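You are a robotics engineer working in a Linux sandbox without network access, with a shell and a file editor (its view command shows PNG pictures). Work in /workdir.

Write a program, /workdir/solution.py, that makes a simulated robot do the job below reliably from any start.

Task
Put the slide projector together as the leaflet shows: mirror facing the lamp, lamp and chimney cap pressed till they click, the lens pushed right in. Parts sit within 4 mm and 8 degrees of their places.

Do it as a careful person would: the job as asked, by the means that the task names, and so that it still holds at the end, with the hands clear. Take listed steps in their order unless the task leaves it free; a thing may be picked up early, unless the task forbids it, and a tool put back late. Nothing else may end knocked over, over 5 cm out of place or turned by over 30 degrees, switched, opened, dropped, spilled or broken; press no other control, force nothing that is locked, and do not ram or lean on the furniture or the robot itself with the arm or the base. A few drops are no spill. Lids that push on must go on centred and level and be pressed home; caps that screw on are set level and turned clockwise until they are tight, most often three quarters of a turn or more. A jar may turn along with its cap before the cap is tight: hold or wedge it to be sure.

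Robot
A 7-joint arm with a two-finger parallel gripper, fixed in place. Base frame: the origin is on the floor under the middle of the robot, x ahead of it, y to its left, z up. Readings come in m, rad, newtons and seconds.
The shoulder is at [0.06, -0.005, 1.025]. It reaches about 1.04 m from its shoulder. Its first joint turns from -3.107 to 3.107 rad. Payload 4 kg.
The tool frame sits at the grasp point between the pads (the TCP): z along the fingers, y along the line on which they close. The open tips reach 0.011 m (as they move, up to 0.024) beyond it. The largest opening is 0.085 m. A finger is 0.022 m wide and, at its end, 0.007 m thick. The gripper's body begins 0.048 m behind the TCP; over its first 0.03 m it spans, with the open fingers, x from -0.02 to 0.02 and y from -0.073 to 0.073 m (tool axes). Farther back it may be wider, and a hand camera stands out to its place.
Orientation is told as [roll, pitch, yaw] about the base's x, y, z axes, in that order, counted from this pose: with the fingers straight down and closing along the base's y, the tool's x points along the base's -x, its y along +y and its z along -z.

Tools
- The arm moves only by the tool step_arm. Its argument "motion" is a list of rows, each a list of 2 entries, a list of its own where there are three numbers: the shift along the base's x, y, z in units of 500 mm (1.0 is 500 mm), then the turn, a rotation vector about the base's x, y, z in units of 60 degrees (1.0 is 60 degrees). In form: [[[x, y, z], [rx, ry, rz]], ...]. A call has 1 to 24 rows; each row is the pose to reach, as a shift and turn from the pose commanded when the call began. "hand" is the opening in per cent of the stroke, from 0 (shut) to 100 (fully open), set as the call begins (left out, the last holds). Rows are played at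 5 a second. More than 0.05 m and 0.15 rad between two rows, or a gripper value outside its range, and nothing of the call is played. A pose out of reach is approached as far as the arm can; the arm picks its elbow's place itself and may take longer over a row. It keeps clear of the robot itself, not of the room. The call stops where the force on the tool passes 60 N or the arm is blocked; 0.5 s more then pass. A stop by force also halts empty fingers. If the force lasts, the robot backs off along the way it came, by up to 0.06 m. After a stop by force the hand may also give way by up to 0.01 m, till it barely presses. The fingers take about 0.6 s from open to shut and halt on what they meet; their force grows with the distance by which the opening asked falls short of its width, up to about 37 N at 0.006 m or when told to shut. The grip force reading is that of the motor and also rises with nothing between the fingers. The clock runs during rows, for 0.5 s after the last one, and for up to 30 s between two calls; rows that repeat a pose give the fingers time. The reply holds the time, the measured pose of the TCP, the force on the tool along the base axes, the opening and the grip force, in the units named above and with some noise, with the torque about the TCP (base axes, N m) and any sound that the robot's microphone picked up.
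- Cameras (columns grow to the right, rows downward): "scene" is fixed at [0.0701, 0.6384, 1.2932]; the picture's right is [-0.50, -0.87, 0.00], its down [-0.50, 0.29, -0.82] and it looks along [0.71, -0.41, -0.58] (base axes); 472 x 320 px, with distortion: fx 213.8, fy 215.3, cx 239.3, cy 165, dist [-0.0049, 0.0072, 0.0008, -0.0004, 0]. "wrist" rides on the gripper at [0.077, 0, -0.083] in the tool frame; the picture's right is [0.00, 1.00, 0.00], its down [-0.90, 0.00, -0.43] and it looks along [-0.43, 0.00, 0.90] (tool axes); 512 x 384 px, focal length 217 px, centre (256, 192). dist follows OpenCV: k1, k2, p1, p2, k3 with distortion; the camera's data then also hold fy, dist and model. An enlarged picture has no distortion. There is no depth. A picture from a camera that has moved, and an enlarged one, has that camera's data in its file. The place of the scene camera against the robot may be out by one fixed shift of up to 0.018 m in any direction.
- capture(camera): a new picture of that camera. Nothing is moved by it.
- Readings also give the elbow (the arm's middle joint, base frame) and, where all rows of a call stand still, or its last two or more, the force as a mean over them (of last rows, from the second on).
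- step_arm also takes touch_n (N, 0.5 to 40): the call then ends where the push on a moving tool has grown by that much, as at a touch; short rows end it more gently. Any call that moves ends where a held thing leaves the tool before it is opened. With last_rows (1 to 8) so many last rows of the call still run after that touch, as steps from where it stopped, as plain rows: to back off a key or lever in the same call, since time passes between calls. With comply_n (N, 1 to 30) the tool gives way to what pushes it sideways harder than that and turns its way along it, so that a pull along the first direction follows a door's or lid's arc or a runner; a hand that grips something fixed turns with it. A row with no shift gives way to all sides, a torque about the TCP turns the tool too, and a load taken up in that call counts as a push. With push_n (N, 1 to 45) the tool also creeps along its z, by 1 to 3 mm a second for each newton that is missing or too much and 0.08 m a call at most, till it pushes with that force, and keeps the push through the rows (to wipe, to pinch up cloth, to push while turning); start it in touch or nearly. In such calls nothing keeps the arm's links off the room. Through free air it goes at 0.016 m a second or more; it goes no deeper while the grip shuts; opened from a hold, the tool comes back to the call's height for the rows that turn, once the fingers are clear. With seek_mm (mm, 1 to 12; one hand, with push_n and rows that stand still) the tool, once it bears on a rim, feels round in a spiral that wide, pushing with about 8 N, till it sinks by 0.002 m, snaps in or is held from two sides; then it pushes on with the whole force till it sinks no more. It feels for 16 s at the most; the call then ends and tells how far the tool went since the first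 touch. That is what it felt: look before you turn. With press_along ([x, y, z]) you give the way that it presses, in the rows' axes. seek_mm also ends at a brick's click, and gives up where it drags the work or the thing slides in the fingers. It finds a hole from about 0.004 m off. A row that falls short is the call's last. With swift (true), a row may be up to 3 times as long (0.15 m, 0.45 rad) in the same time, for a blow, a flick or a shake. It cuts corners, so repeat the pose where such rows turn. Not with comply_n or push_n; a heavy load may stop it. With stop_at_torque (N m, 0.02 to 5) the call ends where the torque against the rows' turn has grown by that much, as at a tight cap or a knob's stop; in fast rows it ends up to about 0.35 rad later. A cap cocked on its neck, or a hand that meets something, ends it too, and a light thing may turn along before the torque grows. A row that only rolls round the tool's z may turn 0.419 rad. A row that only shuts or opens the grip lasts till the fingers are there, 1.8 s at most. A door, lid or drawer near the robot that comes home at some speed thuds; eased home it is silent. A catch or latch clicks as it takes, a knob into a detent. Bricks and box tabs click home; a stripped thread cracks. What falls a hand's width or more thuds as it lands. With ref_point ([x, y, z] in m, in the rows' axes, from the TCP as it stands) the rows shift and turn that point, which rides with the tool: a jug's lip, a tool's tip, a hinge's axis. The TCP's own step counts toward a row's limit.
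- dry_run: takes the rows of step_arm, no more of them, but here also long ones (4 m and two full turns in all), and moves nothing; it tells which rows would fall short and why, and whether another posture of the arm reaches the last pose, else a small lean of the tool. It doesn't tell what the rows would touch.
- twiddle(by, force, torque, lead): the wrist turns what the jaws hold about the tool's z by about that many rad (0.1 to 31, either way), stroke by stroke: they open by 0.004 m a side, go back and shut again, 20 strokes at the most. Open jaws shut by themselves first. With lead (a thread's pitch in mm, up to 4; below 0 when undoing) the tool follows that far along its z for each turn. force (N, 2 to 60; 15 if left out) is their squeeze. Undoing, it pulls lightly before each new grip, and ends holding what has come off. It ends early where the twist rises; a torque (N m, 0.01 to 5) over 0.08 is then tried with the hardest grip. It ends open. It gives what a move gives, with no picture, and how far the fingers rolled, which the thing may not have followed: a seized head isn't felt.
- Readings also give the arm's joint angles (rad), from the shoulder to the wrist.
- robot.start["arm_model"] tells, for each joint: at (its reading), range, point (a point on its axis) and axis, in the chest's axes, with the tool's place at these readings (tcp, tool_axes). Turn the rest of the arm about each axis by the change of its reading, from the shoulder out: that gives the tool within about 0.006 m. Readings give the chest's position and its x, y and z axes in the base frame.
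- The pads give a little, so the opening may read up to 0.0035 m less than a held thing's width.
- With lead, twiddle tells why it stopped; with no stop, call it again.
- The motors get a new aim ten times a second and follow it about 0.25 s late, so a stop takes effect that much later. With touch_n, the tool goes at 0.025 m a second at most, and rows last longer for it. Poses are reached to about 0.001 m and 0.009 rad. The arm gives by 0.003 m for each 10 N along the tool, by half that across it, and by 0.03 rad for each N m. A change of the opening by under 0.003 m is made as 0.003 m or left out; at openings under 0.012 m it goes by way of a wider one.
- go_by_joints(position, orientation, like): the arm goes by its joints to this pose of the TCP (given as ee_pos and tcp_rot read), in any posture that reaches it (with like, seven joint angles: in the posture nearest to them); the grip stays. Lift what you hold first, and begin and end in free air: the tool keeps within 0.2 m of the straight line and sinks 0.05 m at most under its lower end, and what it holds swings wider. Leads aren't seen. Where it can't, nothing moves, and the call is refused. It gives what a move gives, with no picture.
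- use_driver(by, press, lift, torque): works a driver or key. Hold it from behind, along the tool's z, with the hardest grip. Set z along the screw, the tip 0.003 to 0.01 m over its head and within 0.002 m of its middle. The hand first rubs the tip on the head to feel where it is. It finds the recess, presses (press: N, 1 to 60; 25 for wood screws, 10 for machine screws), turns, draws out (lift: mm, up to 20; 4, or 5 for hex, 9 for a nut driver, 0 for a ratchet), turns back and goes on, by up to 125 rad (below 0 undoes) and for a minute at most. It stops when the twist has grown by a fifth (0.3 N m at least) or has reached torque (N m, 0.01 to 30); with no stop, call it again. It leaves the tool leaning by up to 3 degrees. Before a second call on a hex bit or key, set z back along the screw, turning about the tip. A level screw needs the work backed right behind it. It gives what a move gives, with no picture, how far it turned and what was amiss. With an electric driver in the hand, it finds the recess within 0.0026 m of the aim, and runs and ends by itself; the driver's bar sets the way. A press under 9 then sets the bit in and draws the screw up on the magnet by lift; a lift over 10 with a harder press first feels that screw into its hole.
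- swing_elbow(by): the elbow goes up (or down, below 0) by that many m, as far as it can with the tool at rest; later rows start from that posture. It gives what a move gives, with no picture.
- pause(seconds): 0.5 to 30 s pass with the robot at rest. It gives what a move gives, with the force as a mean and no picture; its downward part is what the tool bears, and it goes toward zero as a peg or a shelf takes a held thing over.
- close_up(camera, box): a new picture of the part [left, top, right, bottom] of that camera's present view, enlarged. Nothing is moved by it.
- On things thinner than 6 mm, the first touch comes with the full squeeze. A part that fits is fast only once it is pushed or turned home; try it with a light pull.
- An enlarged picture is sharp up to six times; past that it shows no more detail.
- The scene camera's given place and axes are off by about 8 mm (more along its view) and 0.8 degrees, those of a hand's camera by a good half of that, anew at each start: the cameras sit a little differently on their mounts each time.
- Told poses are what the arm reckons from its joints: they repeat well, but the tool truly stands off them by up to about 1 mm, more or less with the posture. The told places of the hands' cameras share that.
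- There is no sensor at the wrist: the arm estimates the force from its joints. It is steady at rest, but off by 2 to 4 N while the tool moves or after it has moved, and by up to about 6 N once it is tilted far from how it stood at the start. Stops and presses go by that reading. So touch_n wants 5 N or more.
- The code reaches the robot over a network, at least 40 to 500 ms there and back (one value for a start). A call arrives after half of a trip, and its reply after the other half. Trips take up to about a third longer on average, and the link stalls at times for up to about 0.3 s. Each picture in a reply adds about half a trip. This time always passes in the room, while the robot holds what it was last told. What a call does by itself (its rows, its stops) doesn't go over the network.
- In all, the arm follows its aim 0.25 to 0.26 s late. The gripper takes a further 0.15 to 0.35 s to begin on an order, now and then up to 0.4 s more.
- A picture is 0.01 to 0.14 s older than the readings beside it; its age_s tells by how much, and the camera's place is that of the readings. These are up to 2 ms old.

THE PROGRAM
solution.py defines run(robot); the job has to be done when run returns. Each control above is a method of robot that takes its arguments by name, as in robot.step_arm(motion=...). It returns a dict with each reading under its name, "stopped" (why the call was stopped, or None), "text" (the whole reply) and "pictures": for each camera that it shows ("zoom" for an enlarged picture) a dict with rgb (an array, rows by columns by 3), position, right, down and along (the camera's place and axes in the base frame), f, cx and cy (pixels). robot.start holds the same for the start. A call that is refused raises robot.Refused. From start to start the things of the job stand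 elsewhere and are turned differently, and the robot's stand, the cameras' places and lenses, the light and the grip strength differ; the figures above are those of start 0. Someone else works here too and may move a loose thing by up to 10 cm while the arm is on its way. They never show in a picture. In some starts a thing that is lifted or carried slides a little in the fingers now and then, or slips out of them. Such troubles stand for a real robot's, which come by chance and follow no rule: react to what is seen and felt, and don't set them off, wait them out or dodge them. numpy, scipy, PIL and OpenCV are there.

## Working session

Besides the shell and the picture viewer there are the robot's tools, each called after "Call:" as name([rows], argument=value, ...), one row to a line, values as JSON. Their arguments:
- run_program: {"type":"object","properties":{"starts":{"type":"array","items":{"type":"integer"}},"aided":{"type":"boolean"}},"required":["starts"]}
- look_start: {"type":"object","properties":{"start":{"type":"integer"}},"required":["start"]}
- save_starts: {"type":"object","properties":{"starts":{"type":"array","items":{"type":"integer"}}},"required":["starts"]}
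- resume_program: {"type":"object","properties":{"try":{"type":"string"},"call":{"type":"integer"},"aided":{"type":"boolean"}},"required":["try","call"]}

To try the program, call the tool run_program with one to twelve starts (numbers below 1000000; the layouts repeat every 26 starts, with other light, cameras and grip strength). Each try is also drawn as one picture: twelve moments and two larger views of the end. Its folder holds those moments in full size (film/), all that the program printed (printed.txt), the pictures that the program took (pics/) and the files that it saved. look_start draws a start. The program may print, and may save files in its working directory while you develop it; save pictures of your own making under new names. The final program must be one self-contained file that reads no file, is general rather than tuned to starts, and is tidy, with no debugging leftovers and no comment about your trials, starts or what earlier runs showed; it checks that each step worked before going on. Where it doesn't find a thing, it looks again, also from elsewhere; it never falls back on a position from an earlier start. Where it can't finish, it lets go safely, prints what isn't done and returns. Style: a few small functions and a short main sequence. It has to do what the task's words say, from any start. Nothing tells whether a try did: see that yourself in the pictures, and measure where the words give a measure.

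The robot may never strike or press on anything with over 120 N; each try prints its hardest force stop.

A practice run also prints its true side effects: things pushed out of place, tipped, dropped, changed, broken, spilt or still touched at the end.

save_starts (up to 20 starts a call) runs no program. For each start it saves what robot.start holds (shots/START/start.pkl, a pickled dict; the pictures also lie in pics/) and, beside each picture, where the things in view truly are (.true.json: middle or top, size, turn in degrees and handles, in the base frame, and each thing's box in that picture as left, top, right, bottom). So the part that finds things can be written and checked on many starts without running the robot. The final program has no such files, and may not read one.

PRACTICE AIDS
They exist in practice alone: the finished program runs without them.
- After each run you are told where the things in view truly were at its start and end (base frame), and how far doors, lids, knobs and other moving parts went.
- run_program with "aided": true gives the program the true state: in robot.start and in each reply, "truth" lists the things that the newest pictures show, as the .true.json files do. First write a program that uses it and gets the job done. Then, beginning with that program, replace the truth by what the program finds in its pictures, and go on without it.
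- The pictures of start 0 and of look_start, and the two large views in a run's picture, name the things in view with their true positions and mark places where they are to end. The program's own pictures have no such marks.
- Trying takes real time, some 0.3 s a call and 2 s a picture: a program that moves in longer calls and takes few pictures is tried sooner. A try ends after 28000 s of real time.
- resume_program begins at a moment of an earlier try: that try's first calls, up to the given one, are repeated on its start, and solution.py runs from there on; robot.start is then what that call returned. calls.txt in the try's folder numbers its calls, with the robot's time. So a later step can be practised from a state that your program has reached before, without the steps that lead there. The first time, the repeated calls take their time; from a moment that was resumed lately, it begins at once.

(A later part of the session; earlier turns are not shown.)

```bash
cd /workdir && wc -l src/*.py && cat src/a_geom.py src/b_models.py
```

```text
  217 src/a_geom.py
   76 src/b_models.py
  308 src/c_vision.py
  141 src/d_arm.py
  185 src/e_kit.py
  230 src/f_scene.py
  150 src/g_plan.py
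  438 src/h_steps.py
 1745 total
"""Assembles the slide projector, guided by the wrist camera.

Lengths are in mm, angles in rad, and poses are 4 x 4 matrices in the robot's base frame.
"""
from collections import namedtuple
from contextlib import suppress
from copy import copy
from dataclasses import dataclass, replace
from functools import lru_cache
from itertools import product
from types import SimpleNamespace

import cv2
import numpy as np
from numpy.linalg import inv, norm
from scipy.ndimage import map_coordinates
from scipy.spatial import ConvexHull
from scipy.spatial.transform import Rotation

X, Y, Z = np.eye(3)
DEG = np.pi / 180
RANDOM = np.random.default_rng(0)


class Trouble(Exception):
    """A step did not go as it should."""


# ---------------------------------------------------------------- geometry

def pose(shift=(0, 0, 0), turn=(0, 0, 0)):
    """The pose with this shift and this rotation (a rotation vector or a matrix)."""
    T = np.eye(4)
    T[:3, 3] = shift
    T[:3, :3] = Rotation.from_rotvec(turn).as_matrix() if np.ndim(turn) == 1 else turn
    return T


def turned(axis, degrees):
    return pose(turn=axis * degrees * DEG)


def apply(T, points):
    return np.asarray(points) @ T[:3, :3].T + T[:3, 3]


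def apply_all(poses, points):
    return np.asarray(points) @ poses[:, :3, :3].transpose(0, 2, 1) + poses[:, None, :3, 3]


def nudge(T, change):
    """T, shifted by change[:3] and turned about its own origin by change[3:]."""
    return pose(T[:3, 3] + change[:3], Rotation.from_rotvec(change[3:]).as_matrix() @ T[:3, :3])


def change(A, B):
    """The nudge that takes A to B."""
    return np.r_[B[:3, 3] - A[:3, 3], Rotation.from_matrix(B[:3, :3] @ A[:3, :3].T).as_rotvec()]


def spread(shift, degrees, frame=np.eye(4), lever=np.zeros(3)):
    """How far a pose may be out, along and about a frame's axes, as columns of nudges.

    The lever leads from the point about which it turns to its origin.
    """
    sizes, R = np.r_[np.broadcast_to(shift, 3), np.broadcast_to(degrees, 3) * DEG], frame[:3, :3]
    return np.block([[R, np.cross(R.T, lever).T], [0 * R, R]]) * sizes


def scatter(T, freedom, count):
    """T and so many poses round it."""
    nudges = np.vstack([np.zeros(6), RANDOM.normal(size=(count, 6)) @ freedom.T])
    poses = np.repeat(T[None], count + 1, 0)
    poses[:, :3, 3] += nudges[:, :3]
    poses[:, :3, :3] = Rotation.from_rotvec(nudges[:, 3:]).as_matrix() @ T[:3, :3]
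    return poses


def unit(v):
    return v / np.maximum(norm(v, axis=-1, keepdims=True), 1e-9)


def span(size, middle=0):
    return middle - size / 2, middle + size / 2


# The ranges of log(red / green), log(blue / green) and log(green), relative to the table top.
COLOURS = np.array([
    ((-0.05, 0.08), (-0.25, 0.12), (-0.5, 0.5)),
    ((-0.24, -0.08), (0.12, 0.45), (-1.4, -0.25)),
    ((-0.05, 0.2), (-0.1, 0.45), (-4, -0.9)),
    ((-0.08, 0.08), (0.16, 0.4), (-0.45, 1)),
    ((-0.08, 0.08), (0.12, 0.4), (-0.8, 1)),
    ((0.05, 0.6), (-1.5, -0.25), (-1.4, 0.5)),
    ((-1.5, -0.24), (-0.5, 0.1), (-1.5, 0.3)),
    ((0.45, 3), (-0.4, 0.5), (-2.5, 0)),
    ((0.11, 0.35), (-0.3, 0.15), (-1, 0.2)),
    ((-9, 9), (-9, 9), (-9, 9))])
BARE, SLATE, BLACK, WHITE, STEEL, GOLD, GREEN, RED, WOOD, ANY = range(len(COLOURS))

# A convex solid. Each row of its edges holds a point, the edge's direction there, the normals
# of the two faces that meet in it, and its kind: a box's edge, a rim, or a round side's contour.
Solid = namedtuple("Solid", "colour corners planes edges")
EDGE, RIM, CONTOUR = range(3)


def edge_rows(points, along, normal_a, normal_b, kind):
    vectors = np.broadcast_arrays(points, along, normal_a, normal_b)
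    return np.column_stack([*vectors, np.full(len(points), kind)])


def line(a, b, normal_a, normal_b, kind=RIM):
    a, b = np.array([a, b], float)
    length = norm(b - a)
    steps = np.linspace(0.8, length - 0.8, max(5, int(length / 2.5)))[:, None]
    return edge_rows(a + steps * unit(b - a), unit(b - a), normal_a, normal_b, kind)


def circle(count, phase=0):
    angles = (np.arange(count) + phase) * 2 * np.pi / count
    return np.column_stack([np.cos(angles), np.sin(angles), np.zeros(count)])


def box(colour, *limits):
    limits, axes, edges = np.sort(np.array(limits, float)), np.eye(3), []
    for k, a, b in product(range(3), (0, 1), (0, 1)):
        i, j = (k + 1) % 3, (k + 2) % 3
        ends = limits[i, a] * axes[i] + limits[j, b] * axes[j] + np.outer(limits[k], axes[k])
        edges.append(line(*ends, (2 * a - 1) * axes[i], (2 * b - 1) * axes[j], EDGE))
    planes = np.column_stack([np.vstack([axes, -axes]), np.r_[-limits[:, 1], limits[:, 0]]])
    return Solid(colour, np.array(list(product(*limits))), planes, np.vstack(edges))


def lathe(colour, *profile, x=0):
    """The solid that a profile of (radius, z) sweeps round an upright axis at this x."""
    profile, out = np.array(profile, float), circle(48)
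    slopes = unit(np.diff(profile, axis=0))
    normals = np.vstack([(0, -1), slopes[:, ::-1] * (1, -1), (0, 1)])

    def swept(v, ring=out):
        return v[0] * ring + v[1] * Z

    edges = [edge_rows(x * X + swept(p), np.cross(Z, out), swept(a), swept(b), RIM if a @ b < 0.64 else CONTOUR)
             for p, a, b in zip(profile, normals, normals[1:])]
    planes = [(0, 0, -1, profile[0, 1]), (0, 0, 1, -profile[-1, 1])]
    for p, q, slope, normal in zip(profile, profile[1:], slopes, normals[1:]):
        sides = [swept(normal, circle(48, phase)) for phase in (-0.5, 0.5)]
        for point in np.linspace(p, q, 2 * max(1, int(norm(q - p) / 2)) + 1)[1::2]:
            edges.append(edge_rows(x * X + swept(point), swept(slope), *sides, CONTOUR))
        facing, touching = swept(normal, circle(12)), x * X + swept(p, 0.966 * circle(12))
        planes.extend(np.column_stack([facing, -np.sum(facing * touching, 1)]))
    corners = np.vstack([x * X + swept(p) for p in profile])
    return Solid(colour, corners, np.array(planes), np.vstack(edges))


def slot(x, y, z):
    """The rim of an oblong opening in a top face."""
    corners = [(x[0], y[0], z), (x[1], y[0], z), (x[1], y[1], z), (x[0], y[1], z)]
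    return np.vstack([line(corners[i - 1], corners[i], Z, Z) for i in range(4)])


def bore(middle, radius, normal):
    """The rim of a round opening."""
    out = circle(48)[:, :2] @ [np.roll(normal, 1), np.cross(normal, np.roll(normal, 1))]
    return edge_rows(middle + radius * out, np.cross(normal, out), normal, normal, RIM)


def placed_edges(T, edges):
    vectors = (edges[:, 3:12].reshape(-1, 3) @ T[:3, :3].T).reshape(-1, 9)
    return np.column_stack([apply(T, edges[:, :3]), vectors, edges[:, 12]])


def placed(T, solid):
    return Solid(solid.colour, apply(T, solid.corners), solid.planes @ inv(T), placed_edges(T, solid.edges))


class Shape:
    """A body made of convex solids, with the edges that a camera can see on it."""

    def __init__(self, *solids, rims=()):
        self.solids, self.rims = solids, list(rims)
        self.corners = np.vstack([solid.corners for solid in solids])
        self.low, self.high = self.corners.min(0), self.corners.max(0)
        self.middle, self.size = (self.low + self.high) / 2, norm(self.high - self.low)
        edges = np.vstack([solid.edges for solid in solids] + list(rims))
        points, a, b, kind = edges[:, :3], edges[:, 6:9], edges[:, 9:12], edges[:, 12]
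        bare = np.min([self.distance(points + 0.2 * d) for d in (a + b, a - b, b - a)], 0) > 0
        self.edges = edges[bare | (kind != EDGE)]
        self.colours = np.array([solid.colour for solid in solids])[self.distances(self.edges[:, :3]).argmin(0)]
        self.cloud = self.edges[np.unique(self.edges[:, :3] // 6, axis=0, return_index=True)[1], :3]

    def distances(self, points):
        """How far the points lie outside each solid (below 0: inside)."""
        return np.array([(points @ solid.planes[:, :3].T + solid.planes[:, 3]).max(1) for solid in self.solids])

    def distance(self, points):
        return self.distances(points).min(0)

    def hides(self, eye, points):
        """Which of the points the body hides from the eye."""
        hidden, sight = np.zeros(len(points), bool), self.middle - eye
        near = norm(np.cross(unit(points - eye), sight), axis=1) < self.size / 2
        for solid in self.solids if near.any() else ():
            rate = (points - eye) @ solid.planes[:, :3].T + 1e-9
            crossing = -(solid.planes @ np.append(eye, 1) + 0.1) / rate
            enters = np.where(rate < 0, crossing, 0).max(1, initial=0)
            hidden |= enters < np.where(rate > 0, crossing, 1).min(1, initial=1)
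        return hidden


def solids_of(bodies):
    """The solids of several bodies, each a shape and its pose."""
    return [placed(T, solid) for shape, T in bodies for solid in shape.solids]


def joined(bodies):
    return Shape(*solids_of(bodies), rims=[placed_edges(T, rim) for shape, T in bodies for rim in shape.rims])


# ---------------------------------------------------------------- the kit and the gripper

TABLE = 740.0
DECK = 23.2  # the top of the projector's base


def plate(colour, sides=(-1, 1)):
    """A frame with a round glass that shows on these sides."""
    return Shape(box(colour, span(7.7), span(49.3), (0, 70.3)),
                 rims=[bore((side * 3.85, 0, 45.9), 20.1, side * X) for side in sides])


MIRROR, CONDENSER, FILTER = plate(BLACK, [1]), plate(GOLD), plate(GREEN)
BASE = Shape(
    box(SLATE, span(250), span(103.8), (2, DECK)),
    box(SLATE, (85.4, 124.7), span(51.2), (DECK, 83)),
    *[box(STEEL, (-112, 39), span(5.7, y), (DECK, 29)) for y in (-33.7, 33.7)],
    rims=[*[slot(span(8.9, x), span(50.9), DECK) for x in (-100, -30, -2, 26)],
          slot(span(13.1, 66), span(51.2), DECK), bore((-66, 0, DECK), 11.3, Z),
          bore((85.4, 0, 53.3), 16.7, -X), bore((124.7, 0, 53.3), 16.9, X)])
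HOOD = Shape(box(SLATE, span(158.3), span(79.7), (0, 69.3)),
             lathe(SLATE, (20.1, 69.3), (20.1, 89.4), x=-29.6),
             rims=[bore((-29.6, 0, 89.4), 17, Z), bore((79.2, 0, 29.8), 19.8, X)])
CARRIER = Shape(box(RED, span(11.9), span(50, 31), (0, 16)),
                box(RED, span(11.9), span(125.2), (16, 28.6)),
                *[box(RED, span(11.9), y, (28.6, 57.4)) for y in ((-62.6, -50.1), span(24), (50.1, 62.6))])
LAMP = Shape(lathe(STEEL, (9.5, 0), (11, 1.5), (11, 20)),
             lathe(WHITE, (11.3, 20), (12.5, 23), (12.5, 60)),
             lathe(BLACK, (12.5, 60), (11.8, 65.5), (4.9, 71)))
CAP = Shape(lathe(BLACK, (16, 0), (16, 7.5)), lathe(BLACK, (23.9, 7.5), (23.9, 18.4), (16, 23)))
LENS = Shape(lathe(STEEL, (14.2, 0), (16, 2), (16, 38.2)), lathe(BLACK, (19.7, 38.2), (19.7, 57.3)))
SLIDE = Shape(box(WHITE, span(3), span(49.6), (0, 49.5)))
OPTICS_BLOCK = Shape(box(WOOD, span(199.2), span(79.7), (0, 19.6)), rims=[bore((77.8, 0, 19.6), 11.4, Z)])
SLIDE_BLOCK = Shape(box(WOOD, span(199.9), span(110.1), (0, 19.4)))
LEAFLET = Shape(placed(turned(Y, 26.5), box(WHITE, (0, 3), span(421), (0, 297))))
LEAFLET_ROOM = placed(turned(Y, 26.5), box(ANY, (-8, 12), span(450), (-5, 310)))

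DOWN = pose(turn=np.diag([-1.0, 1.0, -1.0]))  # the tool with its fingers straight down
FULL_OPENING = 85.3


def tip_depth(opening):
    """How far the fingertips reach beyond the TCP."""
    return np.sqrt(57.5 ** 2 - (opening / 2 - 5.7) ** 2) - 33


def pad_marks():
    """The pale sides of the two open pads, by which the camera finds its place on the hand."""
    tip, half = tip_depth(FULL_OPENING), FULL_OPENING / 2
    sides = [box(ANY, (10.9, 11), (k * (half + 1.45), k * (half + 6.6)), (tip - 36.9, tip - 3)) for k in (-1, 1)]
    return Shape(*sides, rims=[line((-10.8, y, tip - 36), (-10.8, y, tip - 3), X, X) for y in (-half, half)])


@lru_cache(maxsize=None)
def gripper(opening):
    """The fingers and the palm, in the tool frame."""
    tip, half = tip_depth(opening), opening / 2
    fingers = [(11, 0, 7, 0, 37.5), (11, 7, 13, 7, 38), (13.5, 2, 20, 38, 45), (13.5, 2, 33, 45, 60)]
    solids = [box(BLACK, span(2 * x), (side * (half + y0), side * (half + y1)), (tip - z0, tip - z1))
              for x, y0, y1, z0, z1 in fingers for side in (-1, 1)]
    link, spread_by = box(BLACK, span(39), span(14), (0, 64)), np.arcsin((half - 5.7) / 57.5)
    links = [placed(pose((0, side * 12.7, -78), -side * spread_by * X), link) for side in (-1, 1)]
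    return Shape(*solids, *links, box(BLACK, span(39), span(150), (-48, -90)))


@lru_cache(maxsize=None)
def hand(opening):
    """The gripper, and the wrist and the camera with room to spare, in the tool frame."""
    return Shape(*gripper(opening).solids,
                 lathe(BLACK, (53, -370), (51, -125), (46, -84)),
                 box(BLACK, (-62, -37), span(44), (-72, -140)),
                 box(BLACK, (40, 75), span(30), (-100, -135)),
                 box(BLACK, (40, 96), span(100), (-128, -200)),
                 placed(pose((77, 0, -83)) @ turned(Y, -25.5), box(BLACK, span(40), span(40), (3, -44))))
```

```bash
cd /workdir && cat src/c_vision.py src/d_arm.py
```

```text
# ---------------------------------------------------------------- seeing

def picture_pose(picture):
    axes = np.column_stack([picture[key] for key in ("right", "down", "along")])
    return pose(np.array(picture["position"]) * 1000, Rotation.from_matrix(axes).as_matrix())


def plainness(slope):
    """How surely a change of brightness per pixel is an edge, from 0 to 1."""
    return np.clip((slope - 0.012) / 0.04, 0, 1)


class Camera:
    """The wrist camera: its told and its true place on the tool, and how it shows the table."""

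    def __init__(self, picture, tool):
        self.told = self.mount = inv(tool) @ picture_pose(picture)
        self.table_rgb = None

    def balance(self, pictures):
        """Takes the table top's colour from pictures in which it fills much of the view."""
        rgb = np.vstack([picture["rgb"].reshape(-1, 3) for picture in pictures]) + 8.0
        self.table_rgb = np.median(rgb[(rgb[:, 2] < 0.78 * rgb[:, 1]) & (rgb[:, 1] > 60)], 0)


class View:
    """One picture of the wrist camera."""

    def __init__(self, camera, picture):
        self.camera, self.tool = camera, picture_pose(picture) @ inv(camera.told)
        self.focus, self.centre = picture["f"], np.array([picture["cx"], picture["cy"]])
        self.image = cv2.GaussianBlur(np.float32((picture["rgb"] + 8.0) / camera.table_rgb), (0, 0), 0.7)
        self.size = np.array(self.image.shape[1::-1])
        self.clear = np.pad(np.ones(self.size[::-1] - 8, np.uint8), 4)
        self.colours, self.grain = self.colour_map(), self.edge_map()

    def colour_map(self):
        """For each of COLOURS, how well each pixel fits it."""
        red, green, blue = np.log(self.image).transpose(2, 0, 1)
        seen = np.dstack([red - green, blue - green, green])
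        outside = [(seen - seen.clip(*np.transpose(r))) / (0.03, 0.05, 0.15) for r in COLOURS]
        fits = np.exp(-np.sum(np.square(outside), -1), dtype=np.float32)
        fits[SLATE:ANY] *= 1 - fits[BARE]
        return fits

    def edge_map(self):
        """For each pixel, a vector as long as its edge is plain, at twice the angle of its normal."""
        down, right = np.gradient(np.sqrt(self.image), axis=(0, 1))
        doubled = np.sum((right + 1j * down) ** 2, -1)
        doubled *= plainness(abs(doubled) ** 0.5) / (abs(doubled) + 1e-9)
        return np.dstack([doubled.real, doubled.imag])

    def cover(self, solids):
        """The pixels on and just round these solids."""
        covered = np.zeros_like(self.clear)
        for solid in solids:
            cv2.fillConvexPoly(covered, cv2.convexHull(np.int32(self.project(solid.corners).clip(-5000, 5000))), 1)
        return cv2.dilate(covered, np.ones((5, 5), np.uint8))

    def without(self, solids):
        """The same view with these solids blanked out."""
        view = copy(self)
        view.clear = self.clear & (1 - self.cover(solids))
        return view

    def against(self, solids, colours):
        """The same view for seeking these colours: solids that have them are blanked out, others count as bare."""
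        alike = {ANY, *colours, *((WHITE, STEEL) if {WHITE, STEEL} & colours else ())}
        view = self.without([solid for solid in solids if solid.colour in alike])
        view.colours = self.colours.copy()
        view.colours[BARE] = np.where(self.cover(solids), 1 - self.colours[list(colours)].max(0), self.colours[BARE])
        return view

    def ground(self):
        """The points of the table's plane that the pixels show."""
        eye, axes = self.pose[:3, 3], self.pose[:3, :3]
        spots = np.dstack(np.meshgrid(*map(np.arange, self.size))) - self.centre
        rays = spots @ axes[:, :2].T + self.focus * axes[:, 2]
        return eye + rays * (TABLE - eye[2]) / np.minimum(rays[..., 2:], -1)

    def seen_from(self, tool):
        """The same view, as if it had been taken with the tool at this pose."""
        view = copy(self)
        view.tool = tool
        return view

    @property
    def pose(self):
        return self.tool @ self.camera.mount

    def project(self, points):
        local = apply(inv(self.pose), points)
        return self.centre + self.focus * local[..., :2] / np.maximum(local[..., 2:], 5)

    def pixels(self, points):
        """The rows and columns at which the points lie."""
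        spots = self.project(points).clip(0, self.size - 1).astype(int)
        return spots[..., 1], spots[..., 0]

    def scale(self, points):
        """Pixels per mm at about the points' distance."""
        return self.focus / max(apply(inv(self.pose), points)[:, 2].mean(), 50)


def likeness(views, colour, points, doubt=0.01):
    """How much the points have this colour, in the views that show them."""
    clear = np.array([view.clear[view.pixels(points)] for view in views])
    alike = np.array([view.colours[colour][view.pixels(points)] for view in views])
    return np.sum(clear * alike, 0) / (clear.sum(0) + doubt)


@lru_cache(maxsize=16)
def probes(shape):
    """Points on the shape's skin and points just outside its edges, as edge rows with a colour."""
    skin, halo = [], []
    for solid in shape.solids:
        middle, size = solid.corners.mean(0), np.ptp(solid.corners, axis=0)
        count = int(np.sqrt(size @ np.roll(size, 1)))
        rays = RANDOM.dirichlet(np.full(len(solid.corners), 2 / len(solid.corners)), count) @ solid.corners - middle
        rate = rays @ solid.planes[:, :3].T / -(solid.planes @ np.append(middle, 1))
        normals = solid.planes[rate.argmax(1), :3]
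        skin.append(edge_rows(middle + rays / rate.max(1)[:, None], normals, normals, normals, solid.colour))
        edges = solid.edges[RANDOM.choice(len(solid.edges), count * (1 + 3 * (len(solid.corners) > 8)))]
        outside = edges[:, :3] + 7 * unit(edges[:, 6:9] + edges[:, 9:12])
        halo.append(np.column_stack([outside, edges[:, 3:12], np.full(len(edges), BARE)]))
    skin, halo, hull = np.vstack(skin), np.vstack(halo), ConvexHull(shape.corners).equations
    outside = (halo[:, :3] @ hull[:, :3].T + hull[:, 3]).max(1) > 4
    return skin[shape.distance(skin[:, :3] + skin[:, 6:9]) > 0], halo[outside]


def resemblance(views, shape, poses, every=1):
    """For each pose, how well the pictures show the shape's colours there and the table round it."""
    skin, halo = (rows[::every] for rows in probes(shape))
    rows, is_skin = np.vstack([skin, halo]), np.arange(len(skin) + len(halo)) < len(skin)
    points = apply_all(poses, rows[:, :3])
    seen, alike = np.zeros((2, len(poses), len(rows)))
    for view in views:
        eye = np.einsum("nij,ni->nj", poses[:, :3, :3], view.pose[:3, 3] - poses[:, :3, 3])
        a, b = (unit(eye - shape.middle) @ rows[:, k:k + 3].T for k in (6, 9))
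        pixels = view.pixels(points)
        weight = np.where(is_skin, a.clip(0), a * b < 0) * view.clear[pixels]
        seen += weight
        alike += weight * view.colours[(rows[:, 12].astype(int), *pixels)]
    inner, outer = (alike[:, k].sum(1) / (seen[:, k].sum(1) + 0.04 * k.sum()) for k in (is_skin, ~is_skin))
    return inner * (0.1 + 0.9 * outer)


def visible_edges(view, shape, T, others):
    """The shape's edge points in sight, in the base frame, their normals in the picture and their colours."""
    edges, eye = shape.edges, view.pose[:3, 3]
    sight = unit(apply(inv(T), eye) - edges[:, :3])
    a, b = np.sum(sight * edges[:, 6:9], 1), np.sum(sight * edges[:, 9:12], 1)
    seen = np.flatnonzero(np.where(edges[:, 12] == CONTOUR, a * b < 0, np.maximum(a, b) > 0.15))
    seen = seen[view.clear[view.pixels(apply(T, edges[seen, :3]))] > 0]
    for body, B in [(shape, T), *others]:
        seen = seen[~body.hides(apply(inv(B), eye), apply(inv(B) @ T, edges[seen, :3]))]
    points = apply(T, edges[seen, :3])
    along = view.project(apply(T, edges[seen, :3] + 0.1 * edges[seen, 3:6])) - view.project(points)
    return points, unit(along)[:, ::-1] * (1, -1), shape.colours[seen]


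def visibility(view, shape, T, others):
    """How many edge points in sight fix the shape's place, in the direction in which they are fewest."""
    across = visible_edges(view, shape, T, others)[1]
    return np.linalg.eigvalsh(across.T @ across)[0]


def alignment(views, shape, poses, others, blur):
    """For each of these neighbouring poses, how well the shape's edges lie on the pictures'."""
    score = np.zeros(len(poses))
    for view in views:
        points, across, _ = visible_edges(view, shape, poses[0], others)
        if len(points):
            every = len(points) * len(views) // 400 + 1
            grain = cv2.GaussianBlur(view.grain, (0, 0), blur * view.scale(points))
            pixels = view.pixels(apply_all(poses @ inv(poses[0]), points[::every]))
            a, b = across[::every].T
            score += every * np.einsum("npk,kp->n", grain[pixels], [a * a - b * b, 2 * a * b])
    return score


def nearest_edges(view, spots, across, colours, reach):
    """How many pixels across from each spot the picture has an edge of that colour, and how plain it is."""
    steps = np.arange(-np.ceil(reach) - 3, np.ceil(reach) + 3.5, 0.5)
    columns, rows = (spots[:, None] + steps[:, None] * across[:, None] - 0.5).transpose(2, 0, 1)
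    values = np.sqrt([map_coordinates(view.image[..., k], [rows, columns], order=1, mode="nearest") for k in range(3)])
    alike = map_coordinates(view.colours, [colours[:, None] + 0 * rows, rows, columns], order=1, mode="nearest")
    alike = 0.7 + 0.3 * np.maximum(alike[:, :-10], alike[:, 10:])
    slope = norm(values[..., 5:-3] - values[..., 3:-5], axis=0)
    before, here, after, steps = slope[:, :-2], slope[:, 1:-1], slope[:, 2:], steps[5:-5]
    merit = ((here >= after) & (here > before)) * alike * np.sqrt(here) * np.exp(-(steps / reach) ** 2)
    best = np.arange(len(spots)), merit.argmax(1)
    between = 0.25 * (before - after)[best] / np.minimum((before - 2 * here + after)[best], -1e-9)
    return steps[best[1]] + between.clip(-0.25, 0.25), (merit[best] > 0) * alike[best] * plainness(here[best])


def evidence(view, shape, T, reach, others=()):
    """Compares the shape's edges at T with the picture's, up to reach mm away.

    Gives the normal equations (6 x 7) for a nudge of T, and each edge point's agreement.
    """
    points, across, colours = visible_edges(view, shape, T, others)
    if len(points) < 4:
        return np.zeros((6, 7)), np.zeros(0)
    local, scale = apply(inv(view.pose), points), view.scale(points)
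    reach = max(reach, 1.5 / scale)
    miss, plain = nearest_edges(view, view.project(points), across, colours, reach * scale)
    slope = np.column_stack([across, -np.sum(across * local[:, :2], 1) / local[:, 2]])
    slope = slope * view.focus / scale / local[:, 2:] @ view.pose[:3, :3].T
    rows = np.column_stack([slope, np.cross(points - T[:3, 3], slope), miss / scale])
    agreement = plain / (1 + (miss / scale / (0.5 * reach)) ** 2) ** 2
    return rows[:, :6].T * agreement @ rows / reach ** 2, agreement


class Fit(namedtuple("Fit", "pose support count")):
    """A pose found for a shape, and how many of how many edge points agree with the pictures."""

    @property
    def agreement(self):
        return self.support / (self.count + 5)


def snap(views, shape, T, expected, freedom, others):
    """Moves the shape from T onto the nearest edges."""
    stiffness = inv(freedom @ freedom.T)
    for reach in (1.6, 1.2, 1, 0.8, 0.8):
        equations, agreement = zip(*[evidence(view, shape, T, reach, others) for view in views])
        total = sum(equations) + np.column_stack([stiffness, stiffness @ change(T, expected)])
        T = nudge(T, np.linalg.solve(total[:, :6], total[:, 6]))
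    agreement = np.concatenate(agreement)
    return Fit(T, agreement.sum(), len(agreement))


def best_few(poses, scores, shape, count, apart):
    """The best poses, no two of which put the shape within so many mm of each other."""
    corners = apply_all(poses, list(product(*zip(shape.low, shape.high))))
    left = np.argsort(-scores)
    while len(left) and count:
        yield poses[left[0]]
        left, count = left[norm(corners[left] - corners[left[0]], axis=-1).max(1) > apart], count - 1


def fit(views, shape, expected, freedom, others=(), tries=4, widths=(1,)):
    """The pose at which the shape's edges agree best, sought over so many times its freedom."""
    found = [snap(views, shape, expected, expected, freedom, others)]
    for width in widths:
        poses = scatter(expected, width * freedom, 1500)
        for T in best_few(poses, alignment(views, shape, poses, others, 1.2), shape, tries, 4):
            near = scatter(T, 0.3 * width * freedom, 300)
            T = near[alignment(views, shape, near, others, 0.6).argmax()]
            found.append(snap(views, shape, T, expected, width * freedom, others))

    def worth(one):
        distance = norm(inv(freedom) @ change(expected, one.pose))
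        return (one.support - 0.2 * one.count) / (found[0].count + 20) - 0.06 * np.log1p(distance ** 2 / 4)

    return max(found, key=worth)


def flipped(shape, T):
    """The three poses in which the shape fills the same box as at T."""
    middle = pose(shape.middle)
    return [T @ middle @ turned(axis, 180) @ inv(middle) for axis in (X, Y, Z)]


def merit(views, shape, seen):
    """How surely the pictures show the shape where it was fitted, by its edges and its colours."""
    return seen.support / (seen.count + 25) * resemblance(views, shape, seen.pose[None])[0] ** 0.5


def search(views, shape, guesses, freedom, others):
    """Fits of the shape near the likeliest of the guesses, first by colour, then by edges."""
    parts = np.array_split(guesses, len(guesses) // 4000 + 1)
    guesses = guesses[np.argsort(-np.concatenate([resemblance(views, shape, part, 7) for part in parts]))[:1500]]
    for T in best_few(guesses, resemblance(views, shape, guesses), shape, 8, 25):
        for size in (1, 0.8, 0.6, 0.4):
            near = scatter(T, freedom * size, 100)
            T = near[resemblance(views, shape, near).argmax()]
        yield fit(views, shape, T, freedom, others, 1)


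def find_pads(view):
    """Sets the camera's place on the tool from a picture of the open pads."""
    pads = fit([view], pad_marks(), view.tool, spread(5, 0.2), tries=12)
    if pads.agreement < 0.5:
        raise Trouble("the camera does not show the pads")
    view.camera.mount = inv(pads.pose) @ view.pose


def calibrate(pad_view, views, T):
    """Refines the camera's place on the tool together with the base's pose T, which it gives."""
    camera, pads = pad_view.camera, pad_marks()
    sizes = np.r_[5, 5, 0.2, np.array([0.02, 0.02, 3]) * DEG, 5, 5, 5, np.full(3, 0.5 * DEG)]
    for doubt in (5, 2, 1, 0.3):
        total = np.column_stack([np.diag(sizes ** -2), np.zeros(12)])
        total[2, 12] = (TABLE - T[2, 3]) * total[2, 2]
        for view, shape, at in [(pad_view, pads, pad_view.tool), *[(view, BASE, T) for view in views]]:
            seen = fit([view], shape, at, spread(doubt if shape is BASE else 0.7, doubt / 5)).pose
            weight = evidence(view, shape, seen, 0.8)[0][:, :6]
            weight = weight @ inv(np.eye(6) + spread(0.3, 0.05) ** 2 @ weight)
            by_camera = spread(1, 1 / DEG, view.tool, at[:3, 3] - view.pose[:3, 3])
            effect = np.hstack([np.eye(6) * (shape is BASE), -by_camera])
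            total += effect.T @ weight @ np.column_stack([effect, change(at, seen)])
        step = np.linalg.solve(total[:, :12], total[:, 12])
        T, camera.mount = nudge(T, step[:6]), nudge(camera.mount, step[6:])
    return T


# ---------------------------------------------------------------- moving the arm

SHOULDER, UPPER_ARM, FOREARM, HAND = np.array([60, 0, 1025.0]), 420.8, 314.3, 309.5


def joints(T):
    """The elbow's and the three wrist angles for these tool poses, with the elbow up."""
    wrist = T[..., :3, 3] - HAND * T[..., :3, 2] - SHOULDER
    bend = (norm(wrist, axis=-1) ** 2 - UPPER_ARM ** 2 - FOREARM ** 2) / (2 * UPPER_ARM * FOREARM)
    elbow = np.arccos(np.clip(bend, -1, 1))
    drop = np.arctan2(UPPER_ARM * np.sin(elbow), FOREARM + UPPER_ARM * np.cos(elbow))[..., None]
    side = unit(np.cross(Z, wrist))
    fore = np.cos(drop) * unit(wrist) + np.sin(drop) * np.cross(side, unit(wrist))
    M = np.stack([np.cross(side, fore), side, fore], -2) @ T[..., :3, :3]
    return (elbow, np.arctan2(M[..., 1, 2], M[..., 0, 2]), np.arccos(np.clip(M[..., 2, 2], -1, 1)),
            np.arctan2(M[..., 2, 1], M[..., 2, 0]))


def slack(T):
    """How far (rad) the arm stays from the limits of its reach; below 0 it is out of reach."""
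    elbow, roll, pitch, spin = joints(T)
    return np.min([elbow - 0.3, 2.4 - elbow, 2.4 - abs(roll), pitch - 0.3, 1.95 - pitch, 3 - abs(spin)], 0)


def azimuth(point):
    """The direction from the shoulder to the point, in degrees."""
    return np.arctan2(point[1] - SHOULDER[1], point[0] - SHOULDER[0]) / DEG


def twist(A, B):
    """The angle between two poses, each as it is seen from the shoulder."""
    return norm(change(*(turned(Z, -azimuth(T[:3, 3])) @ T for T in (A, B)))[3:])


def facing(point, lean, yaw):
    """The tool at this point, leant away from the robot and turned about its z, in degrees."""
    return pose(point) @ turned(Z, azimuth(point)) @ turned(Y, -lean) @ turned(Z, yaw) @ DOWN


def lean_and_yaw(T):
    """The tool's lean from straight down (a rotation vector), and its yaw before leaning."""
    axis = np.cross(-Z, T[:3, 2])
    lean = unit(axis) * np.arctan2(norm(axis), -T[2, 2])
    upright = pose(turn=-lean) @ T @ DOWN
    return lean, np.arctan2(upright[1, 0], upright[0, 0])


def glide(A, B, stride):
    """The poses that lead from A to B, turning the way round that the last joint allows."""
    (lean_a, yaw_a), (lean_b, yaw_b) = lean_and_yaw(A), lean_and_yaw(B)
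    shift = B[:3, 3] - A[:3, 3]

    def poses(turn):
        count = max(norm(shift), 280 * (norm(lean_b - lean_a) + abs(turn))) / stride
        return np.array([pose(A[:3, 3] + t * shift, lean_a + t * (lean_b - lean_a))
                         @ pose(turn=(yaw_a + t * turn) * Z) @ DOWN
                         for t in np.linspace(0, 1, int(count) + 2)])

    turn = (yaw_b - yaw_a + np.pi) % (2 * np.pi) - np.pi
    spins = joints(poses(turn))[3]
    return poses(turn + spins[-1] - np.unwrap(spins)[-1])[1:]


def path(poses, stride):
    return np.concatenate([glide(A, B, stride) for A, B in zip(poses, poses[1:])])


class Arm:
    """The robot, in mm and pose matrices."""

    def __init__(self, robot):
        self.robot, self.clicks = robot, 0
        self.note(robot.start)

    def note(self, reply, aim=None):
        """Notes a reply. The aim is kept where the tool stands on it as nearly as it can."""
        self.reply, self.width = reply, reply["grip_width"] * 1000
        self.clicks += "snap" in str(reply.get("heard"))
        turn = Rotation.from_euler("xyz", reply["tcp_rot"]).as_matrix()
        self.pose = pose(np.array(reply["ee_pos"]) * 1000, turn) @ DOWN
        limit = np.repeat([0.6, 0.005], 3)
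        self.aim = self.pose if aim is None else nudge(self.pose, np.clip(change(self.pose, aim), -limit, limit))

    def play(self, poses, **options):
        """Plays one call's rows; tells whether it ran to its end."""
        rows = [change(self.aim, T) for T in poses]
        motion = [[list(row[:3] / 500), list(row[3:] / (60 * DEG))] for row in rows]
        self.note(self.robot.step_arm(motion=motion, **options), poses[-1])
        if "out of reach" in self.reply["text"]:
            raise Trouble("a pose was out of reach")
        return not self.reply["stopped"]

    def reach(self, *goals, stride=40, **options):
        """Goes through the goals in straight lines; tells whether it got there unstopped."""
        rows = [*path([self.aim, *goals], stride), goals[-1]]
        return all(self.play(part, **options) for part in np.array_split(rows, (len(rows) + 19) // 20))

    def move(self, *goals, **options):
        if not self.reach(*goals, **options):
            raise Trouble(f"the arm stopped: {self.reply['stopped']}")

    def grip(self, opening):
        self.play([self.aim] * 2, hand=float(np.clip(opening / FULL_OPENING * 100, 0, 100)))

    def push(self, direction, force, rows=8, **options):
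        self.play([self.aim] * rows, push_n=force, press_along=list(direction), **options)

    def press(self, direction, most, done):
        """Pushes harder and harder till done() or up to this force, and eases off again."""
        force = 0
        while force < most and not done():
            force = min(force + 10, most)
            self.push(direction, force)
        if force > 10:
            self.push(direction, 6, rows=5)

    def ease(self, axis):
        """Gives way to what pushes the tool across this axis."""
        across = np.cross(axis, np.cross(self.reply["contact_force"], axis))
        if norm(across) > 5:
            self.push(-unit(across), 1)

    def swing_to(self, T):
        """Goes to a pose high over the table by the joints, into the posture with the elbow up."""
        elbow, roll, pitch, spin = map(float, joints(T))
        like = [azimuth(T[:3, 3] - HAND * T[:3, 2]) * DEG, 0.3, 0, elbow, roll, pitch, spin]
        orientation = Rotation.from_matrix((T @ DOWN)[:3, :3]).as_euler("xyz")
        self.note(self.robot.go_by_joints(position=list(T[:3, 3] / 1000), orientation=list(orientation), like=like))

    @property
    def bent_back(self):
        """Whether the wrist has bent through its straight position, which the planning does not expect."""
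        return self.reply["joint angles"][5] < 0

    def raise_elbow(self):
        """Brings the elbow back up if it has sunk to one side."""
        side = unit(np.cross(Z, self.pose[:3, 3] - HAND * self.pose[:3, 2] - SHOULDER))
        if abs(side @ (np.array(self.reply["elbow"]) * 1000 - SHOULDER)) > 70:
            self.note(self.robot.swing_elbow(by=0.2), self.aim)
```

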